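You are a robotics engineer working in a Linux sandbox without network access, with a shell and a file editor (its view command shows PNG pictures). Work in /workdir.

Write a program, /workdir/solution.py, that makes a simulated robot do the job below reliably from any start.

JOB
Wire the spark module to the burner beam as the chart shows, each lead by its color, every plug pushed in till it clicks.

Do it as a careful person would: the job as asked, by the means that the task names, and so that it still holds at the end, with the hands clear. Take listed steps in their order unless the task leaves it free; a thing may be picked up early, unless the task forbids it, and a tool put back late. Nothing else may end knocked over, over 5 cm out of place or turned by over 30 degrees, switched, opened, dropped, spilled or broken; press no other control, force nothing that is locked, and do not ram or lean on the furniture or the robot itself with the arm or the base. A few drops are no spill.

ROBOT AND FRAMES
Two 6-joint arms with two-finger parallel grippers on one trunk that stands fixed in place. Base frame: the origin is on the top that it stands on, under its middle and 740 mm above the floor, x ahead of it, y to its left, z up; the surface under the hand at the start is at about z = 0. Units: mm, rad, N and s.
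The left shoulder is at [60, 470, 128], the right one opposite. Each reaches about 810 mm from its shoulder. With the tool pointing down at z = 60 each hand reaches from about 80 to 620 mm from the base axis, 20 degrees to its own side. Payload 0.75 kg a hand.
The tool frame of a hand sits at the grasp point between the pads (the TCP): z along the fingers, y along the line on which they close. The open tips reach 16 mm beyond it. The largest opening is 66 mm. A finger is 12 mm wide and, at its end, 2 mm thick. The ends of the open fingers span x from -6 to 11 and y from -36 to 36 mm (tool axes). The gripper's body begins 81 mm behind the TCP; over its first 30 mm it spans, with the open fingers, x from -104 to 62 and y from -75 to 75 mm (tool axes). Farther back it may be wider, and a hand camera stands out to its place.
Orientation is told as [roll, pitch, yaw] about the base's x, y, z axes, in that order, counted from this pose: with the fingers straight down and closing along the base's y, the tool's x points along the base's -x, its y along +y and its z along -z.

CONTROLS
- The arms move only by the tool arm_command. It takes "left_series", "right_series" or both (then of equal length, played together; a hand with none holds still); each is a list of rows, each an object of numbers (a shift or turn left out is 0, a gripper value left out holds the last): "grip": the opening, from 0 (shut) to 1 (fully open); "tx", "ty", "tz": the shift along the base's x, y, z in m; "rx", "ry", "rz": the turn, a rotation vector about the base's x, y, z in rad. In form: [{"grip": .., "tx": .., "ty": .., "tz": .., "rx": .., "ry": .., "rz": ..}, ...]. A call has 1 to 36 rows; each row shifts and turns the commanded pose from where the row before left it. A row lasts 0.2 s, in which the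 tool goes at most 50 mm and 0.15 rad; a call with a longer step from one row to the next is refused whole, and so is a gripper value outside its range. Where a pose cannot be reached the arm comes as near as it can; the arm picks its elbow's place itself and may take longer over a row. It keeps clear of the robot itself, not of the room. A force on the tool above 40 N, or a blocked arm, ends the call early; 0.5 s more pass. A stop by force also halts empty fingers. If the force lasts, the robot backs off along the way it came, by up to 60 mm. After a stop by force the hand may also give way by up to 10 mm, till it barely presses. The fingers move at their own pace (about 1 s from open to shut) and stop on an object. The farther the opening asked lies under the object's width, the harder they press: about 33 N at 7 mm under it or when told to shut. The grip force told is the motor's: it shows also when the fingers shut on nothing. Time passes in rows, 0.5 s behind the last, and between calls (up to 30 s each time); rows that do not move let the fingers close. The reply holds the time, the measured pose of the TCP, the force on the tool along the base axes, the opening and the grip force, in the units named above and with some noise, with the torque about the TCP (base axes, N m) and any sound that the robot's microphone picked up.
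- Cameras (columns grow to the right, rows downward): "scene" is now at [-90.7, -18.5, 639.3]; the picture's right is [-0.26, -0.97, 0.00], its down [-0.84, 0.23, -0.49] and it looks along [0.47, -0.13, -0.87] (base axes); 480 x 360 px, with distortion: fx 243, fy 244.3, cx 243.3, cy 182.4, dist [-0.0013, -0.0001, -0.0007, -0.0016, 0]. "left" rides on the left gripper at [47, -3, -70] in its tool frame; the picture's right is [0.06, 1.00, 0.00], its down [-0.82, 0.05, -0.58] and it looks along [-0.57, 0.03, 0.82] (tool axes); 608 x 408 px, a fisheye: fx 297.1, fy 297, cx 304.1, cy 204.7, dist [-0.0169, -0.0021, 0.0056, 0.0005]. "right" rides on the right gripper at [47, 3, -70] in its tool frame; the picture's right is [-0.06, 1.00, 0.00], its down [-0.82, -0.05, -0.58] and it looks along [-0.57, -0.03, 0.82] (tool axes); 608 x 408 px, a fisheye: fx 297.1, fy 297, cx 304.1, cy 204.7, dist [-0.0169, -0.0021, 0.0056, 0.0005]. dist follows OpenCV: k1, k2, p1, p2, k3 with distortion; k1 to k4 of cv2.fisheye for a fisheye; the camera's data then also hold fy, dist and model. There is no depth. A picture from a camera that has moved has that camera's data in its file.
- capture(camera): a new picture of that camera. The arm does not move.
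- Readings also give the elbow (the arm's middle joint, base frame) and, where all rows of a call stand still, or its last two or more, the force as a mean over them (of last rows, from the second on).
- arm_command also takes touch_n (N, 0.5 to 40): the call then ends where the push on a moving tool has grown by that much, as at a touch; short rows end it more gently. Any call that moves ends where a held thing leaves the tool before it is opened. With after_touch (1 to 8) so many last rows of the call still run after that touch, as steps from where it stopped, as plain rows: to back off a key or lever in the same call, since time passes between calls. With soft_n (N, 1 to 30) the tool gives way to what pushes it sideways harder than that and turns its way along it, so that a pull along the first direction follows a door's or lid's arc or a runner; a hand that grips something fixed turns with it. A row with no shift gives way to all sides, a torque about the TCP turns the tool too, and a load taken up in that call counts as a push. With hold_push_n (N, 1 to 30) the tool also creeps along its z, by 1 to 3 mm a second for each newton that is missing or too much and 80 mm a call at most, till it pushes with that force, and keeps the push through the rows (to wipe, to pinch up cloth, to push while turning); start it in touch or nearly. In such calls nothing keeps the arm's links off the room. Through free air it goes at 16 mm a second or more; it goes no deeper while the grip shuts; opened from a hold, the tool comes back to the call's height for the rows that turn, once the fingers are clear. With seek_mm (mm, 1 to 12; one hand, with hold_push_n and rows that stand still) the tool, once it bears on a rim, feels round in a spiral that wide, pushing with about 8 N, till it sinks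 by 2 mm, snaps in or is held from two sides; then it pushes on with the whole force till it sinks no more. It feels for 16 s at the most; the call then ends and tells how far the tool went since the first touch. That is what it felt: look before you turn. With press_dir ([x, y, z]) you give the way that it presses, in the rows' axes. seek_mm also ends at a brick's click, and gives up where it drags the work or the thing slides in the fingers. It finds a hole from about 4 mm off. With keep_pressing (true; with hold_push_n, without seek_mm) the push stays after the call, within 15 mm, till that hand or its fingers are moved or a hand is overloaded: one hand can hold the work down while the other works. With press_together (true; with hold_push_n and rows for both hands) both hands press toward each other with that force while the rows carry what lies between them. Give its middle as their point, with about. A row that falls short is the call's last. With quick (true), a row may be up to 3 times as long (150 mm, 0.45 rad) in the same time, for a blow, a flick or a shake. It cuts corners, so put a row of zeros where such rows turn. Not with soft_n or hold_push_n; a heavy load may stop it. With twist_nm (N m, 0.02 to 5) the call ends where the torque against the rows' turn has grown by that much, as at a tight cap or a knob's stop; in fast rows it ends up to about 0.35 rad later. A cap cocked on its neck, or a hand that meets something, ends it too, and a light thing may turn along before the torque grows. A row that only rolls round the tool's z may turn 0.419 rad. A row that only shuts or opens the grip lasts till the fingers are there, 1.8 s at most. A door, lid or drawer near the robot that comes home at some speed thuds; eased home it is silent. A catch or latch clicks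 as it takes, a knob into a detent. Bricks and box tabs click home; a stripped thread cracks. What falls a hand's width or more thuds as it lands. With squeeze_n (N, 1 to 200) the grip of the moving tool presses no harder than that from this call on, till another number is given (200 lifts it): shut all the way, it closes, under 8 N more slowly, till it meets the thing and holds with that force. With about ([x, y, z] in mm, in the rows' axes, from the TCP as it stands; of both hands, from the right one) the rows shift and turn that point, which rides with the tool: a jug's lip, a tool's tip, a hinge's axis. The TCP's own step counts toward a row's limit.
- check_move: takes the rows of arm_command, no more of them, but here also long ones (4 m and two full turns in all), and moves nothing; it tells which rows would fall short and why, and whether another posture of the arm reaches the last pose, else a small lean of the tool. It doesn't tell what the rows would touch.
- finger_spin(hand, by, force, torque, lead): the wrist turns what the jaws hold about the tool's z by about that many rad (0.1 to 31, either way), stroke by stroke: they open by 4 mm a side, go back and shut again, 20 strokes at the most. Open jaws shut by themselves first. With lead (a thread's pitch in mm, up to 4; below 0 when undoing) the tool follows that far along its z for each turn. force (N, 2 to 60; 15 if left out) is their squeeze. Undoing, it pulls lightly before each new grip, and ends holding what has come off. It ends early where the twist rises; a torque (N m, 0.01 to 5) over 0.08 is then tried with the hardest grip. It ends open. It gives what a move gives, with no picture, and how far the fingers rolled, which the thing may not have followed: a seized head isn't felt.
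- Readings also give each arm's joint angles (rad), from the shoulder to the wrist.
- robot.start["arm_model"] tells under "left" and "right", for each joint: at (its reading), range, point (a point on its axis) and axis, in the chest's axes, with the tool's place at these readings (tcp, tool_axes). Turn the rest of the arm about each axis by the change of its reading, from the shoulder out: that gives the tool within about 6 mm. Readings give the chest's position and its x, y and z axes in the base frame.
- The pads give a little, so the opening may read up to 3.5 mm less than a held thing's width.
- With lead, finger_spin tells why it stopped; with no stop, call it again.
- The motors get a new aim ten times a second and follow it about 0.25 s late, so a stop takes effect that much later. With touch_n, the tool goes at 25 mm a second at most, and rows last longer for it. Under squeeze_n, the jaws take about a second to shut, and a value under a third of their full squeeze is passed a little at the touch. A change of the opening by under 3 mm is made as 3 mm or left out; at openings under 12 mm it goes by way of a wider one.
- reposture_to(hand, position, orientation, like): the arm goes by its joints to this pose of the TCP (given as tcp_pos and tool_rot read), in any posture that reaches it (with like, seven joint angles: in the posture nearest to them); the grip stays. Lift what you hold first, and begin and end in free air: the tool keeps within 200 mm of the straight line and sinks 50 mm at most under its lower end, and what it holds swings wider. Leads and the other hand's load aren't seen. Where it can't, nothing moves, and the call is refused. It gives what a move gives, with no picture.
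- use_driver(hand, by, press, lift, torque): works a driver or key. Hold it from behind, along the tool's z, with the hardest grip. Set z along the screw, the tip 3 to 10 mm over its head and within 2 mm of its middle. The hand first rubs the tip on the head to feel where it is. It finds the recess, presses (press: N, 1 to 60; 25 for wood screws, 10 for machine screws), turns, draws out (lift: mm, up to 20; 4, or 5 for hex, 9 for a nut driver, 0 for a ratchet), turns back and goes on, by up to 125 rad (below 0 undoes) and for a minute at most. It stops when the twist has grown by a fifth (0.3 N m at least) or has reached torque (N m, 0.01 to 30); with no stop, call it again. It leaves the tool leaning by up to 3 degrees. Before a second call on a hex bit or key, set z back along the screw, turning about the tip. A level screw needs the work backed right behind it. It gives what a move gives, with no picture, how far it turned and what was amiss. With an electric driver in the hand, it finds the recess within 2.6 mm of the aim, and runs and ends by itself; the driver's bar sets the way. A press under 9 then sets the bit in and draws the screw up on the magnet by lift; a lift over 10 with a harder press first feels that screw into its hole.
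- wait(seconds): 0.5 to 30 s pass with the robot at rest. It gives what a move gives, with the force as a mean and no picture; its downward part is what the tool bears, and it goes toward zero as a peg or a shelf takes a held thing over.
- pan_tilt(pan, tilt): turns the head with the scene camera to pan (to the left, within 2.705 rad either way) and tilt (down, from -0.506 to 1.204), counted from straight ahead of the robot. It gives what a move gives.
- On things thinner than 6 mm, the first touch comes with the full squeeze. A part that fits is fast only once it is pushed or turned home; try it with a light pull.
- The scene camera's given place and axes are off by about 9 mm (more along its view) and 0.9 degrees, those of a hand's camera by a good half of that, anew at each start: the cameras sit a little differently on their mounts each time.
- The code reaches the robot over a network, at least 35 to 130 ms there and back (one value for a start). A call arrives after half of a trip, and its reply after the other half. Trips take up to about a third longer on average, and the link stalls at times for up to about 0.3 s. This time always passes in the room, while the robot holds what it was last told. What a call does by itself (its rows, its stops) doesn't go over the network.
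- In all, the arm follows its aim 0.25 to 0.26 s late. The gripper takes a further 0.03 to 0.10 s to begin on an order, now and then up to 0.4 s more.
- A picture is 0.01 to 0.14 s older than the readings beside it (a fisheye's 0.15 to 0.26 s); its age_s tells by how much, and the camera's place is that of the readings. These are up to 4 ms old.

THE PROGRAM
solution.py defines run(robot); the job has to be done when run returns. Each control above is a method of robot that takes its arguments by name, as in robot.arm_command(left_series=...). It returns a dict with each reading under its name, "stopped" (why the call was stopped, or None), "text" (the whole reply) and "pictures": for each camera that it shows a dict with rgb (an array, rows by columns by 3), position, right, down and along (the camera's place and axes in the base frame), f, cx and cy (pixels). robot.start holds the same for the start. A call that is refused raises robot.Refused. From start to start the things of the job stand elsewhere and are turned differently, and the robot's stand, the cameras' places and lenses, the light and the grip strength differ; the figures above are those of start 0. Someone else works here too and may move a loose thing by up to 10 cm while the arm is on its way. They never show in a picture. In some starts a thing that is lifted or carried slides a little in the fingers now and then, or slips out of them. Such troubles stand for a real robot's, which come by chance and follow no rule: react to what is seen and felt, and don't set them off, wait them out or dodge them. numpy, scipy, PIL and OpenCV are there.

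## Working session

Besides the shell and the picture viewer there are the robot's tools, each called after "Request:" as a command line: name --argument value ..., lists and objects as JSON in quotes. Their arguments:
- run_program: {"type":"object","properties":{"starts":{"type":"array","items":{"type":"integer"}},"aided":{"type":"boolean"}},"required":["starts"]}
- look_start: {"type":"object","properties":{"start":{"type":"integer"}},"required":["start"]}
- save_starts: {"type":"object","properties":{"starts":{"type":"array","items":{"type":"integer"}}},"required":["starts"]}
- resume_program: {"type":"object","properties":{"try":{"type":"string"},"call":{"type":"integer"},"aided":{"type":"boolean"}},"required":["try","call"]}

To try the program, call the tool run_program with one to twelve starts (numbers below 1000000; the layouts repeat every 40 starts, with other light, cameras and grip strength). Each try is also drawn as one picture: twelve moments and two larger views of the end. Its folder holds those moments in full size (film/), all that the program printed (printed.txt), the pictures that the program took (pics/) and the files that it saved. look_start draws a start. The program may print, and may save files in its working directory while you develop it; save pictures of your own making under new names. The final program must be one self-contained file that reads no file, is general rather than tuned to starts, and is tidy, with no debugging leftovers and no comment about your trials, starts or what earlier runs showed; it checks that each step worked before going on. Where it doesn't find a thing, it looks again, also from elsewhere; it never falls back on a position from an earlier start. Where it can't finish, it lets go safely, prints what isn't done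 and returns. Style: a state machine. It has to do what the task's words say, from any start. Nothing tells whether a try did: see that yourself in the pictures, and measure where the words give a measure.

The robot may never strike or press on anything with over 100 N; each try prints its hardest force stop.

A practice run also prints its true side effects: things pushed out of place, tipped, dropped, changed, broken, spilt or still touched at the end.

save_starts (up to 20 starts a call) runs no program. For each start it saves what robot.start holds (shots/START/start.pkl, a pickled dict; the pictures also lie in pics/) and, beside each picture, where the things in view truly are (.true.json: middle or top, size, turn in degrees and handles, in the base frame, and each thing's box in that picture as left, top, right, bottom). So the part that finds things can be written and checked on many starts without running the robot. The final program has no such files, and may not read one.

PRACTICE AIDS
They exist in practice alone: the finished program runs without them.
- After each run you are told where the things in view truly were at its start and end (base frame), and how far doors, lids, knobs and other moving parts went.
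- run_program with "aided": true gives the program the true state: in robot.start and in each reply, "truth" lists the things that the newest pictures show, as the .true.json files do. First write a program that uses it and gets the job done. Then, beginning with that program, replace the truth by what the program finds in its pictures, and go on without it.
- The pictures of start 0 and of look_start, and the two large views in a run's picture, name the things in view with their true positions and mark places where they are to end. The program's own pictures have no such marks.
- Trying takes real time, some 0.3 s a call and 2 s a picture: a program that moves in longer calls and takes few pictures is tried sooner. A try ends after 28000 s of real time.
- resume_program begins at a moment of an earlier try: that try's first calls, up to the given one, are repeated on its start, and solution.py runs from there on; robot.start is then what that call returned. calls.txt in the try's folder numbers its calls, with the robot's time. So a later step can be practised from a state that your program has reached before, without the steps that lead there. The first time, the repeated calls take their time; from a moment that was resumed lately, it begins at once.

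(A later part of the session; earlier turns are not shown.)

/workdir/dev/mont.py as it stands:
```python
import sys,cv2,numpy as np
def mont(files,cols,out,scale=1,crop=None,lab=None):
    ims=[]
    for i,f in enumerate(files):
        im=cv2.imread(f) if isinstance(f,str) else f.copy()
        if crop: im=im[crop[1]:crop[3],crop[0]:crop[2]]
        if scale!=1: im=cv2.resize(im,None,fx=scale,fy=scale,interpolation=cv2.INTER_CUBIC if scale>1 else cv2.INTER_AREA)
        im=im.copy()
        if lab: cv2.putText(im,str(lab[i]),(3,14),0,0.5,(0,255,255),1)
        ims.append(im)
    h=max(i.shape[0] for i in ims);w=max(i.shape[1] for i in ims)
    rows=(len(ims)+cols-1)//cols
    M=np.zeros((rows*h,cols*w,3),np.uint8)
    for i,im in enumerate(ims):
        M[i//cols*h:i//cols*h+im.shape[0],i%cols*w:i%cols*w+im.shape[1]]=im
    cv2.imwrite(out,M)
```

View /workdir/start0/pics/000_scene.png

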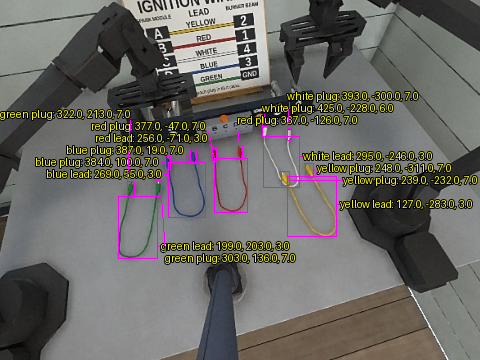

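```bash
cd /workdir/dev; python -c "
from mont import *
mont([f'../shots/{i}/pics/000_scene.png' for i in range(1,13)],4,'../v/a.png',scale=1,lab=list(range(1,13)))
mont([f'../shots/{i}/pics/000_{h}.png' for i in range(0,4) for h in ('left','right')],3,'../v/b.png',scale=1)
import pickle
o=pickle.load(open('ortho.pkl','rb')); print(type(o), [x.shape for x in (o.values() if isinstance(o,dict) else o)])
mont(list(o.values() if isinstance(o,dict) else o),1,'../v/c.png')
"; ls ../runs/004_start0/pics ../runs/005_start0/pics | head -70
```

```text
<class 'list'> [(275, 1500, 3), (734, 1334, 3)]
../runs/004_start0/pics:
000_left.json
000_left.png
000_right.json
000_right.png
000_scene.json
000_scene.png
004_left.json
004_left.png
006_left.json
006_left.png
008_left.json
008_left.png
011_left.json
011_left.png
013_left.json
013_left.png
015_left.json
015_left.png
017_left.json
017_left.png
020_right.json
020_right.png
022_right.json
022_right.png
024_right.json
024_right.png
026_scene.json
026_scene.png

../runs/005_start0/pics:
000_left.json
000_left.png
000_right.json
000_right.png
000_scene.json
000_scene.png
044_left.json
044_left.png
046_left.json
046_left.png
049_left.json
049_left.png
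051_left.json
051_left.png
053_left.json
053_left.png
055_left.json
055_left.png
058_left.json
058_left.png
060_left.json
060_left.png
062_left.json
062_left.png
065_left.json
065_left.png
067_left.json
067_left.png
069_left.json
069_left.png
071_left.json
071_left.png
074_left.json
074_left.png
079_right.json
079_right.png
081_right.json
081_right.png
083_right.json
```

View /workdir/v/a.png

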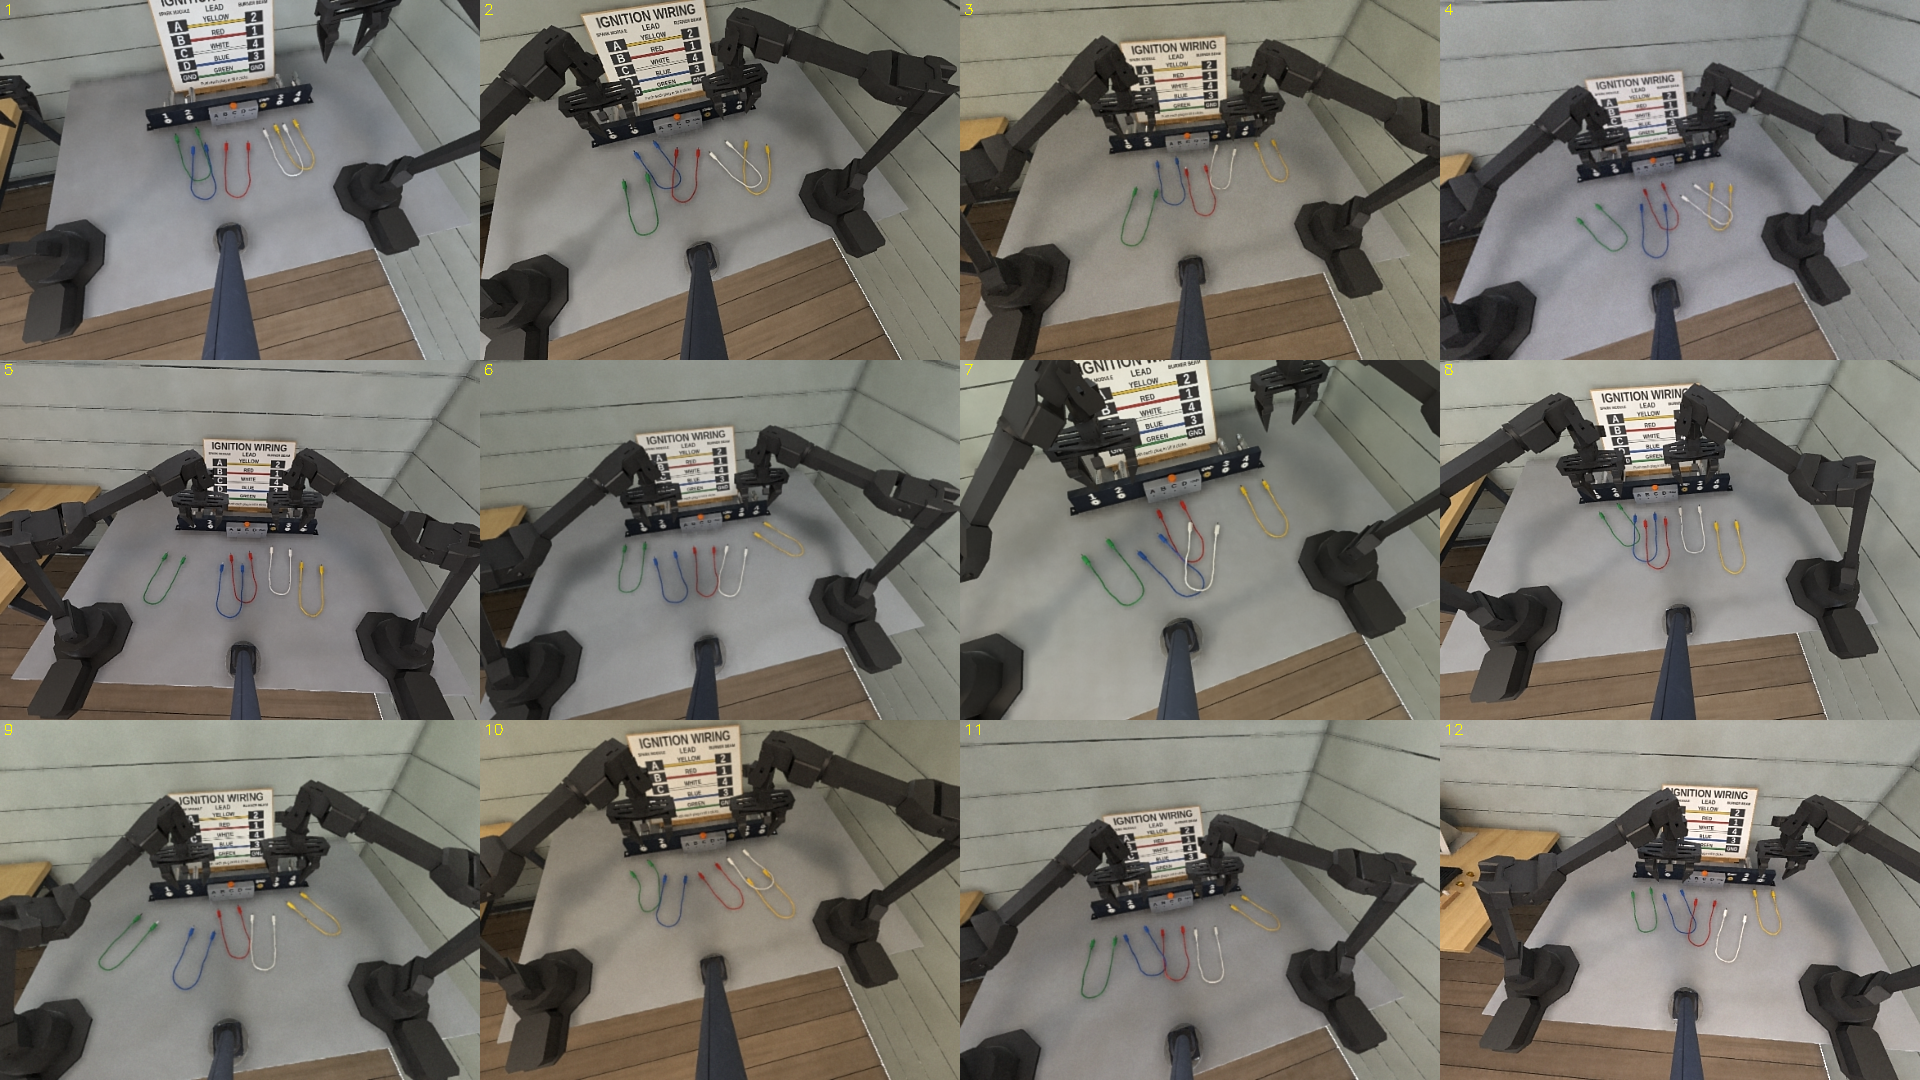

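View /workdir/v/b.png

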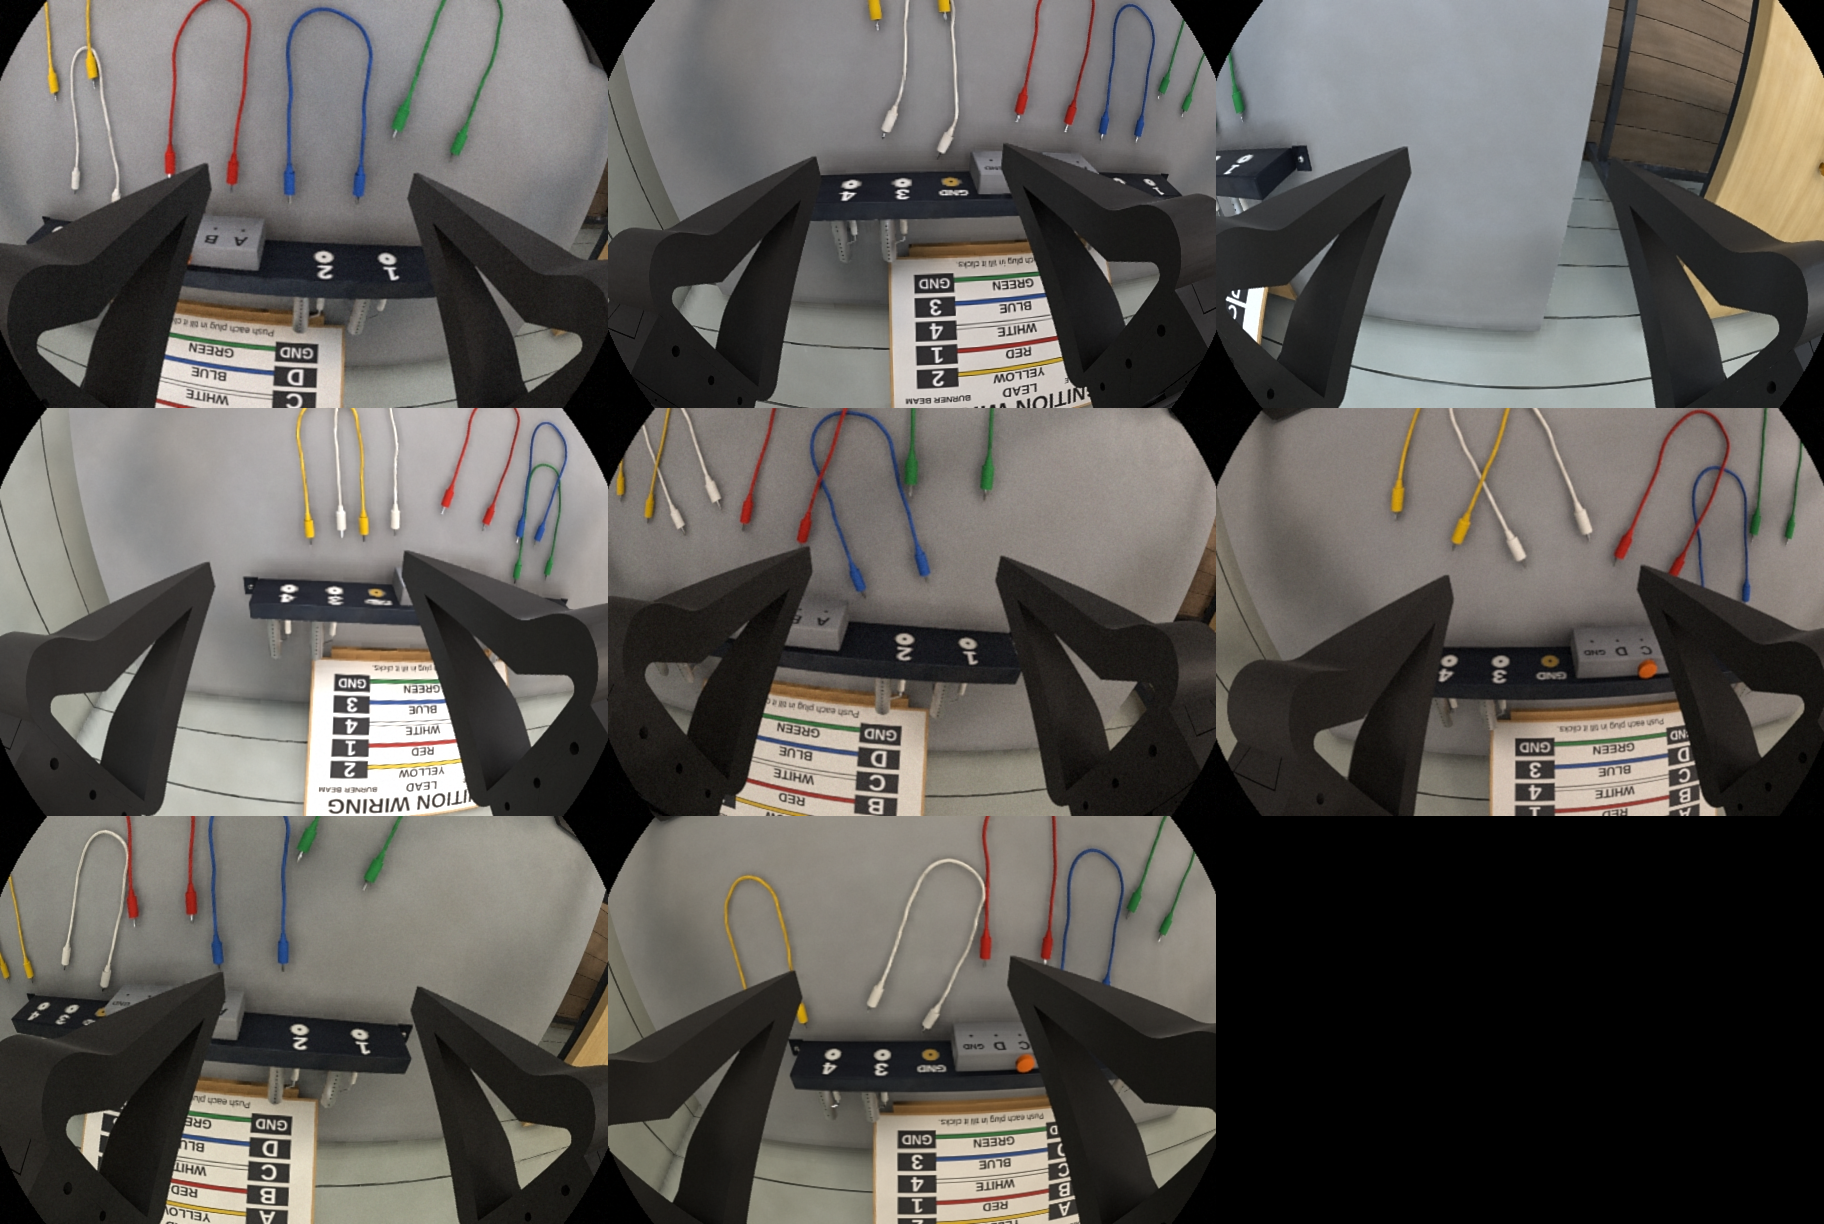

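View /workdir/v/c.png

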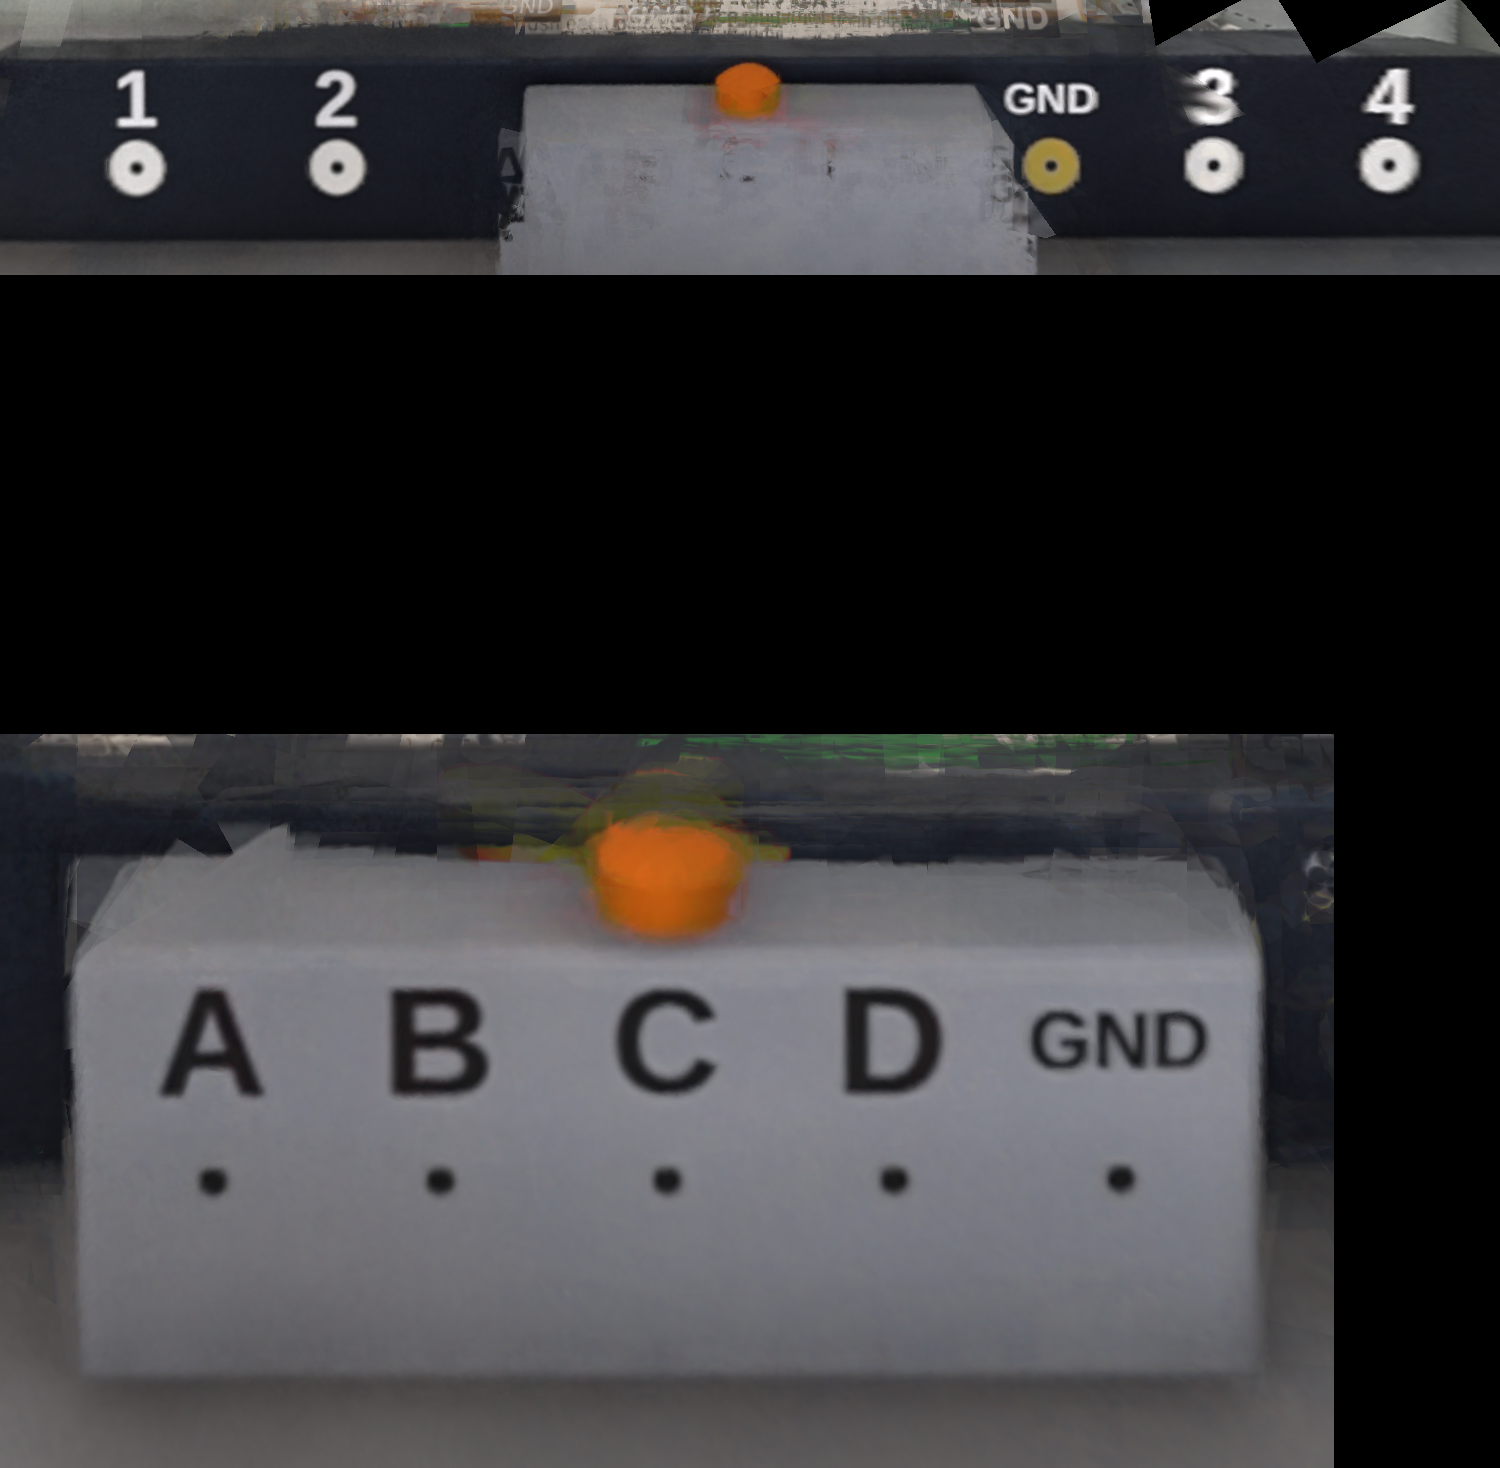

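```bash
cd /workdir/dev; python -c "
from mont import *
import glob
f=sorted(glob.glob('../runs/011_start0/pics/*.png'))[3:]
print(len(f))
s=[f[i] for i in (0,1,2,3,4,5,25,26,27,28,29,30)]
mont(s,6,'../v/a.png',scale=1.6,crop=(204,0,404,408),lab=[x.split('/')[-1][:3] for x in s])
"; grep TIP ../runs/011_start0/printed.txt | head -32
```

```text
50
TIP ap [-36.   -0.3   4. ] -91.0 90 [28.0, 44.0] [  7.1 -11.1  -2.1]
TIP ap [-15.    2.7  -4. ] -91.0 90 [20.0, 36.0] [-7.1  8.8  1.1]
TIP ap [-9.   1.7 -1. ] -91.0 90 [24.0, 39.0] [-7.5 10.  -0.3]
TIP before [-3.   0.7  0. ] -91.0 90 [25.0, 40.0] [-7.   8.9  0.4]
TIP after [2.  0.7 0. ] -91.0 90 [24.0, 40.0] [-11.7   9.9   1.5]
TIP ap [-23.    1.7   1. ] -91.0 91 [25.0, 41.0] [  7.8 -10.1  -2.1]
TIP ap [-15.   -2.3  -1. ] -91.0 90 [23.0, 38.0] [-8.1  8.8 -0.8]
TIP ap [-8.  -3.3 -1. ] -91.0 90 [24.0, 39.0] [-6.4  9.   0.4]
TIP before [-3.  -3.3  0. ] -91.0 90 [25.0, 40.0] [-8.   8.5 -0.1]
TIP after [-2.  -3.8  0. ] -90.0 91 [24.0, 40.0] [-20.2  15.5   4.8]
TIP ap [-24.   -2.3   2. ] -91.0 92 [25.0, 42.0] [  7.1 -10.8  -2.4]
TIP ap [-16.   -1.3   2. ] -91.0 92 [25.0, 42.0] [-7.8  7.6  0.7]
TIP ap [-7.  -0.7  2. ] -92.0 93 [25.0, 43.0] [-7.2  7.8  0. ]
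TIP before [-3.   0.3  3. ] -92.0 94 [26.0, 44.0] [-7.3 10.1 -0.5]
TIP after [-1.  -1.3  2. ] -91.0 93 [25.0, 43.0] [-18.1  12.5   3.6]
TIP ap [-23.    0.3   4. ] -92.0 94 [27.0, 46.0] [  7.9 -10.   -2.3]
TIP ap [-16.   -1.7  -3. ] -92.0 94 [20.0, 38.0] [-7.4  9.1  0.9]
TIP ap [-8.   0.7 -3. ] -91.0 94 [20.0, 38.0] [-7.1 10.   0.4]
TIP before [-2.  -1.7 -4. ] -92.0 93 [19.0, 37.0] [-7.9  7.8  0.5]
TIP after [-1.  -2.3 -4. ] -91.0 93 [19.0, 37.0] [-16.5  11.2   4.5]
TIP ap [-25.    1.3  -3. ] -92.0 94 [20.0, 38.0] [ 7.4 -9.4 -2.1]
TIP ap [-14.    2.3   0. ] -92.0 94 [23.0, 41.0] [-6.7  6.8 -0.5]
TIP ap [-8.   4.3  0. ] -92.0 93 [23.0, 41.0] [-7.6  9.3 -0.6]
TIP before [-3.   4.3 -1. ] -92.0 93 [22.0, 40.0] [-7.1  8.4  0.1]
TIP after [-2.   3.7 -3. ] -91.0 97 [19.0, 40.0] [-20.   15.9   4.1]
TIP ap [-28.    1.1   4. ] -91.0 98 [24.0, 47.0] [-3.4  8.4  1. ]
TIP ap [-16.    1.6  -1. ] -92.0 98 [20.0, 42.0] [-7.6 18.6 -0.8]
TIP ap [-8.   0.6 -1. ] -92.0 98 [20.0, 42.0] [-8.9 18.5 -0.6]
TIP before [-3.  -0.4  0. ] -92.0 98 [21.0, 43.0] [-5.5 13.4 -0.2]
TIP after [-1.  -3.4 -1. ] -92.0 97 [20.0, 42.0] [-13.8  20.7   1.5]
TIP ap [-24.   -0.4  -5. ] -92.0 98 [16.0, 38.0] [  8.5 -20.   -1.3]
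TIP ap [-15.    1.6   0. ] -92.0 98 [21.0, 43.0] [ 1.8 -2.6 -4.7]
```

View /workdir/v/a.png

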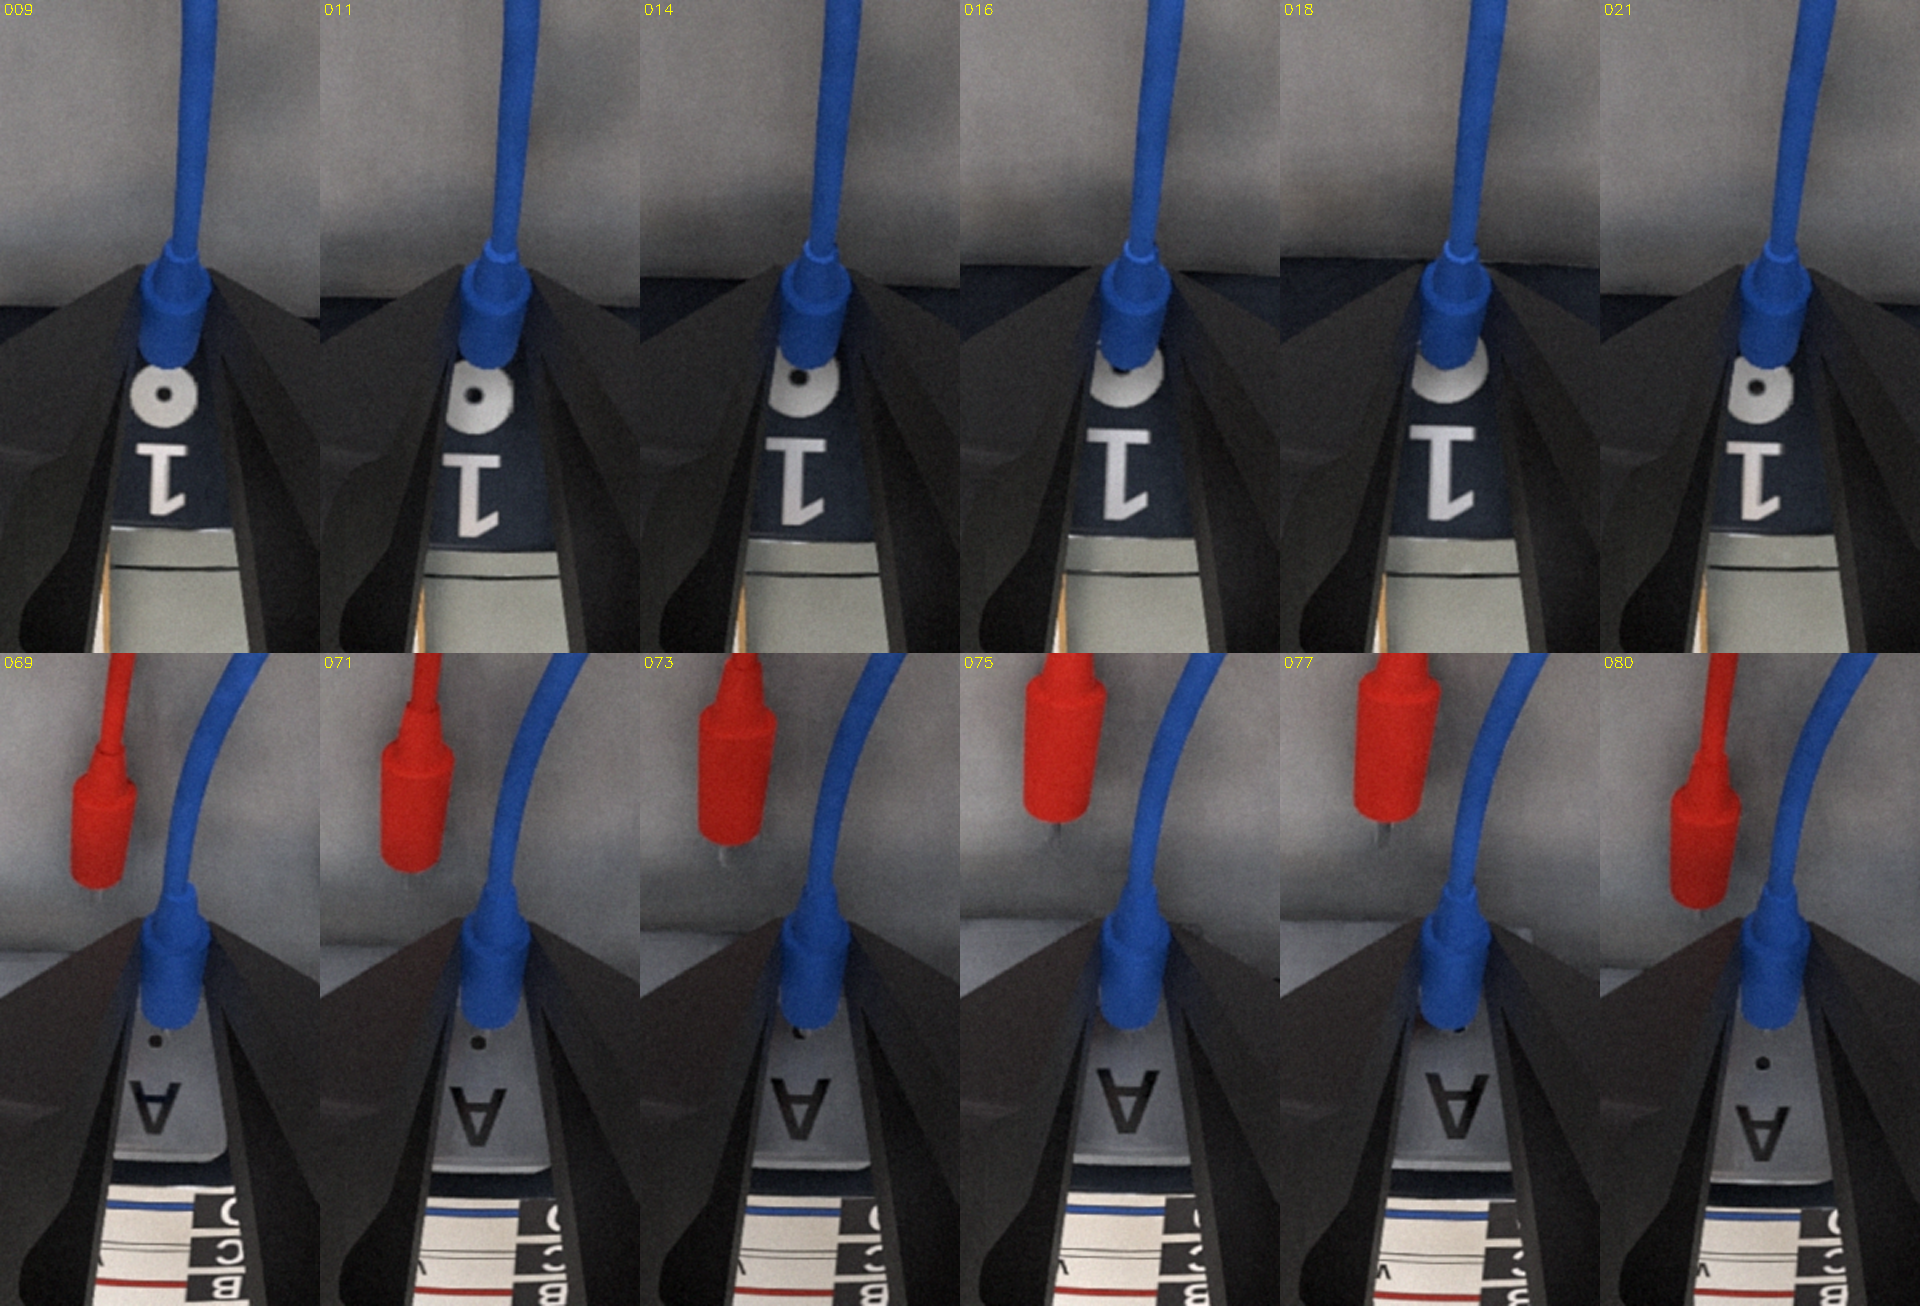

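```bash
cd /workdir/dev; cat ba2.py | head -60; python - <<'E'
import pickle,numpy as np
s=pickle.load(open('../shots/0/start.pkl','rb'))
print(s.keys()); print(s['arm_model']['left']['range']); print({k:(v if k!='rgb' else v.shape) for k,v in s['pictures']['left'].items()})
for i in range(0,28,3):
    s=pickle.load(open(f'../shots/{i}/start.pkl','rb'))
    print(i,s['left_tcp_pos'],s['right_tcp_pos'],s['chest position'],s['arm_model']['left']['point'][0],np.round(s['pictures']['scene']['position']),s['pictures']['left']['f'],s['pictures']['left']['rgb'].shape,s['head pan, tilt'])
E
```

```text
from ba import *
from scipy.sparse import lil_matrix
C,meta,O,Hs,XS=pickle.load(open('ba.pkl','rb'))
names=['1','2','A','B','C','D','MG','G','3','4']
P=np.array([[470,144,35],[471,65,35],[437,-31,35],[436,-64,35],[435,-98,35],[435,-131,35],[434,-165,35],[466,-216,35],[466,-270,35],[465,-347,35]],float)
XS=np.array(XS)
def assoc(c,H,thr):
    uv=c.proj(P);D=np.linalg.norm(uv[:,None]-H[None],axis=2)
    return [(j,H[D[j].argmin()]) for j in range(10) if D[j].min()<thr]
# coarse re-association
rng=np.random.default_rng(0)
def res(c,x,o,A,P,s0,s1,pr=1):
    m=moved(c,x)
    return np.concatenate([sdf(m,X,ax,p,s0,s1)*0.25 for X,ax,p,ce in o]+[2*(m.proj(P[j])-uv) for j,uv in A]+[pr*x/[8,8,8,.06,.06,.06]])
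for i,c in enumerate(C):
    best=None
    for x0 in [XS[i],np.zeros(6)]+[XS[i]+np.r_[0,0,0,rng.normal(0,.025,3)] for _ in range(4)]:
        x=x0
        for thr in (14,7):
            A=assoc(moved(c,x),Hs[i],thr)
            r=least_squares(lambda x:res(c,x,O[i],A,P,-15,11),x,loss='soft_l1',x_scale=[1,1,1,.01,.01,.01],max_nfev=15);x=r.x
        sc=r.cost-8*len(assoc(moved(c,x),Hs[i],3))
        if best is None or sc<best[0]: best=(sc,x)
    XS[i]=best[1]
s=np.array([-15.,11])
for thr in (10,5,3):
    As=[assoc(moved(c,x),H,thr) for c,x,H in zip(C,XS,Hs)]
    def f(z):
        P_=z[:30].reshape(10,3)
        return np.concatenate([res(c,z[32+6*i:38+6*i],O[i],As[i],P_,z[30],z[31],0.3) for i,c in enumerate(C)])
    z=np.r_[P.ravel(),s,XS.ravel()]
    n=[len(res(c,XS[i],O[i],As[i],P,*s)) for i,c in enumerate(C)];S=lil_matrix((sum(n),len(z)),dtype=int);k=0
    for i,m in enumerate(n): S[k:k+m,:32]=1;S[k:k+m,32+6*i:38+6*i]=1;k+=m
    z=least_squares(f,z,loss='soft_l1',jac_sparsity=S,x_scale='jac',max_nfev=25).x
    P=z[:30].reshape(10,3);s=z[30:32];XS=z[32:].reshape(-1,6)
print(s)
for j in range(10): print(names[j],P[j],sum(j in [a for a,_ in A] for A in As))
for i,c in enumerate(C):
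    m=moved(c,XS[i]);h,st=meta[i]
    tcp=np.array(st[h+'_tcp_pos']); tt=m.p+rv2R(XS[i][3:])@(tcp-c.p)
    print(i,h[0],len(O[i]),len(As[i]),'dcam',XS[i][:3],'deg',np.degrees(XS[i][3:]),'dtcp',tt-tcp,'rms %.2f'%np.sqrt(np.mean([np.sum((m.proj(P[j])-uv)**2) for j,uv in As[i]]+[0])))
pickle.dump((P,XS),open('ba2.pkl','wb'))
dict_keys(['stopped', 'text', 'time_s', 'left_tcp_pos', 'left_tool_rot', 'left_force', 'left_wrist_torque', 'left_grip_width', 'left_gripper_force', 'left_joint angles', 'left_elbow', 'right_tcp_pos', 'right_tool_rot', 'right_force', 'right_wrist_torque', 'right_grip_width', 'right_gripper_force', 'right_joint angles', 'right_elbow', 'chest position', 'chest axes', 'head pan, tilt', 'pictures', 'arm_model'])
[[-3.05433, 3.05433], [-1.81514, 1.22173], [0.0, 0.0], [0.03491, 3.10669], [-3.05433, 3.05433], [-1.8326, 2.19911], [-3.05433, 3.05433]]
{'position': array([242.1,  28.5, 311.8]), 'right': array([-0.0591,  0.9982,  0.0138]), 'down': array([0.8215, 0.0407, 0.5687]), 'along': array([ 0.5671,  0.0449, -0.8224]), 'f': 297.1, 'cx': 304.1, 'cy': 204.7, 'fy': 297.0, 'dist': array([-0.0169, -0.0021,  0.0056,  0.0005]), 'model': 'fisheye', 'age_s': 0.222, 'rgb': (408, 608, 3)}
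0 [288.1, 32.8, 241.4] [314.8, -277.0, 295.7] [0.0, 0.1, 128.0] [60.0, 470.0, -48.0] [-91. -18. 639.] 297.1 (408, 608, 3) [-0.26, 1.063]
3 [341.2, 97.5, 265.2] [292.6, -199.9, 267.3] [-0.0, -0.1, 128.0] [60.0, 470.0, -48.0] [-85. -12. 644.] 297.1 (408, 608, 3) [-0.157, 1.004]
6 [345.8, 77.5, 241.6] [351.7, -226.5, 244.5] [-0.1, -0.1, 128.0] [60.0, 470.0, -48.0] [-79. -17. 652.] 297.1 (408, 608, 3) [-0.209, 0.904]
9 [349.7, 59.9, 241.9] [301.4, -186.9, 281.2] [-0.1, -0.2, 128.0] [60.0, 470.0, -48.0] [-76. -10. 654.] 297.1 (408, 608, 3) [-0.124, 0.878]
12 [282.8, 65.1, 265.9] [342.7, -239.6, 244.0] [-0.1, -0.1, 128.0] [60.0, 470.0, -48.0] [-80.   6. 648.] 297.1 (408, 608, 3) [0.072, 0.951]
15 [285.6, 53.5, 286.9] [291.2, -202.6, 295.1] [0.1, -0.2, 128.0] [60.0, 470.0, -48.0] [-83. -28. 650.] 297.1 (408, 608, 3) [-0.353, 0.927]
18 [281.6, 69.9, 280.9] [308.5, -173.6, 244.3] [0.0, 0.0, 128.0] [60.0, 470.0, -48.0] [-77. -26. 656.] 297.1 (408, 608, 3) [-0.302, 0.846]
21 [281.8, 71.6, 289.0] [303.7, -182.8, 244.5] [-0.1, 0.0, 128.1] [60.0, 470.0, -48.0] [-78.   4. 650.] 297.1 (408, 608, 3) [0.056, 0.925]
24 [276.8, 87.8, 285.2] [355.6, -220.0, 244.4] [-0.1, -0.0, 127.9] [60.0, 470.0, -48.0] [-82.   0. 645.] 297.1 (408, 608, 3) [0.0, 0.988]
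27 [341.2, 95.9, 243.1] [306.5, -178.0, 244.1] [-0.0, 0.2, 128.1] [60.0, 470.0, -48.0] [-72.   3. 659.] 297.1 (408, 608, 3) [0.031, 0.824]
```

```bash
cd /workdir/dev; python -c "
from mont import *
import glob
f=[x for x in sorted(glob.glob('../runs/004_start0/pics/*.png'))+sorted(glob.glob('../runs/005_start0/pics/*.png')) if '000_' not in x and 'scene' not in x]
print(len(f))
mont(f,6,'../v/a.png',scale=0.52,lab=[str(i)+' '+x.split('/')[-1][:5] for i,x in enumerate(f)])
"
```

```text
38
```

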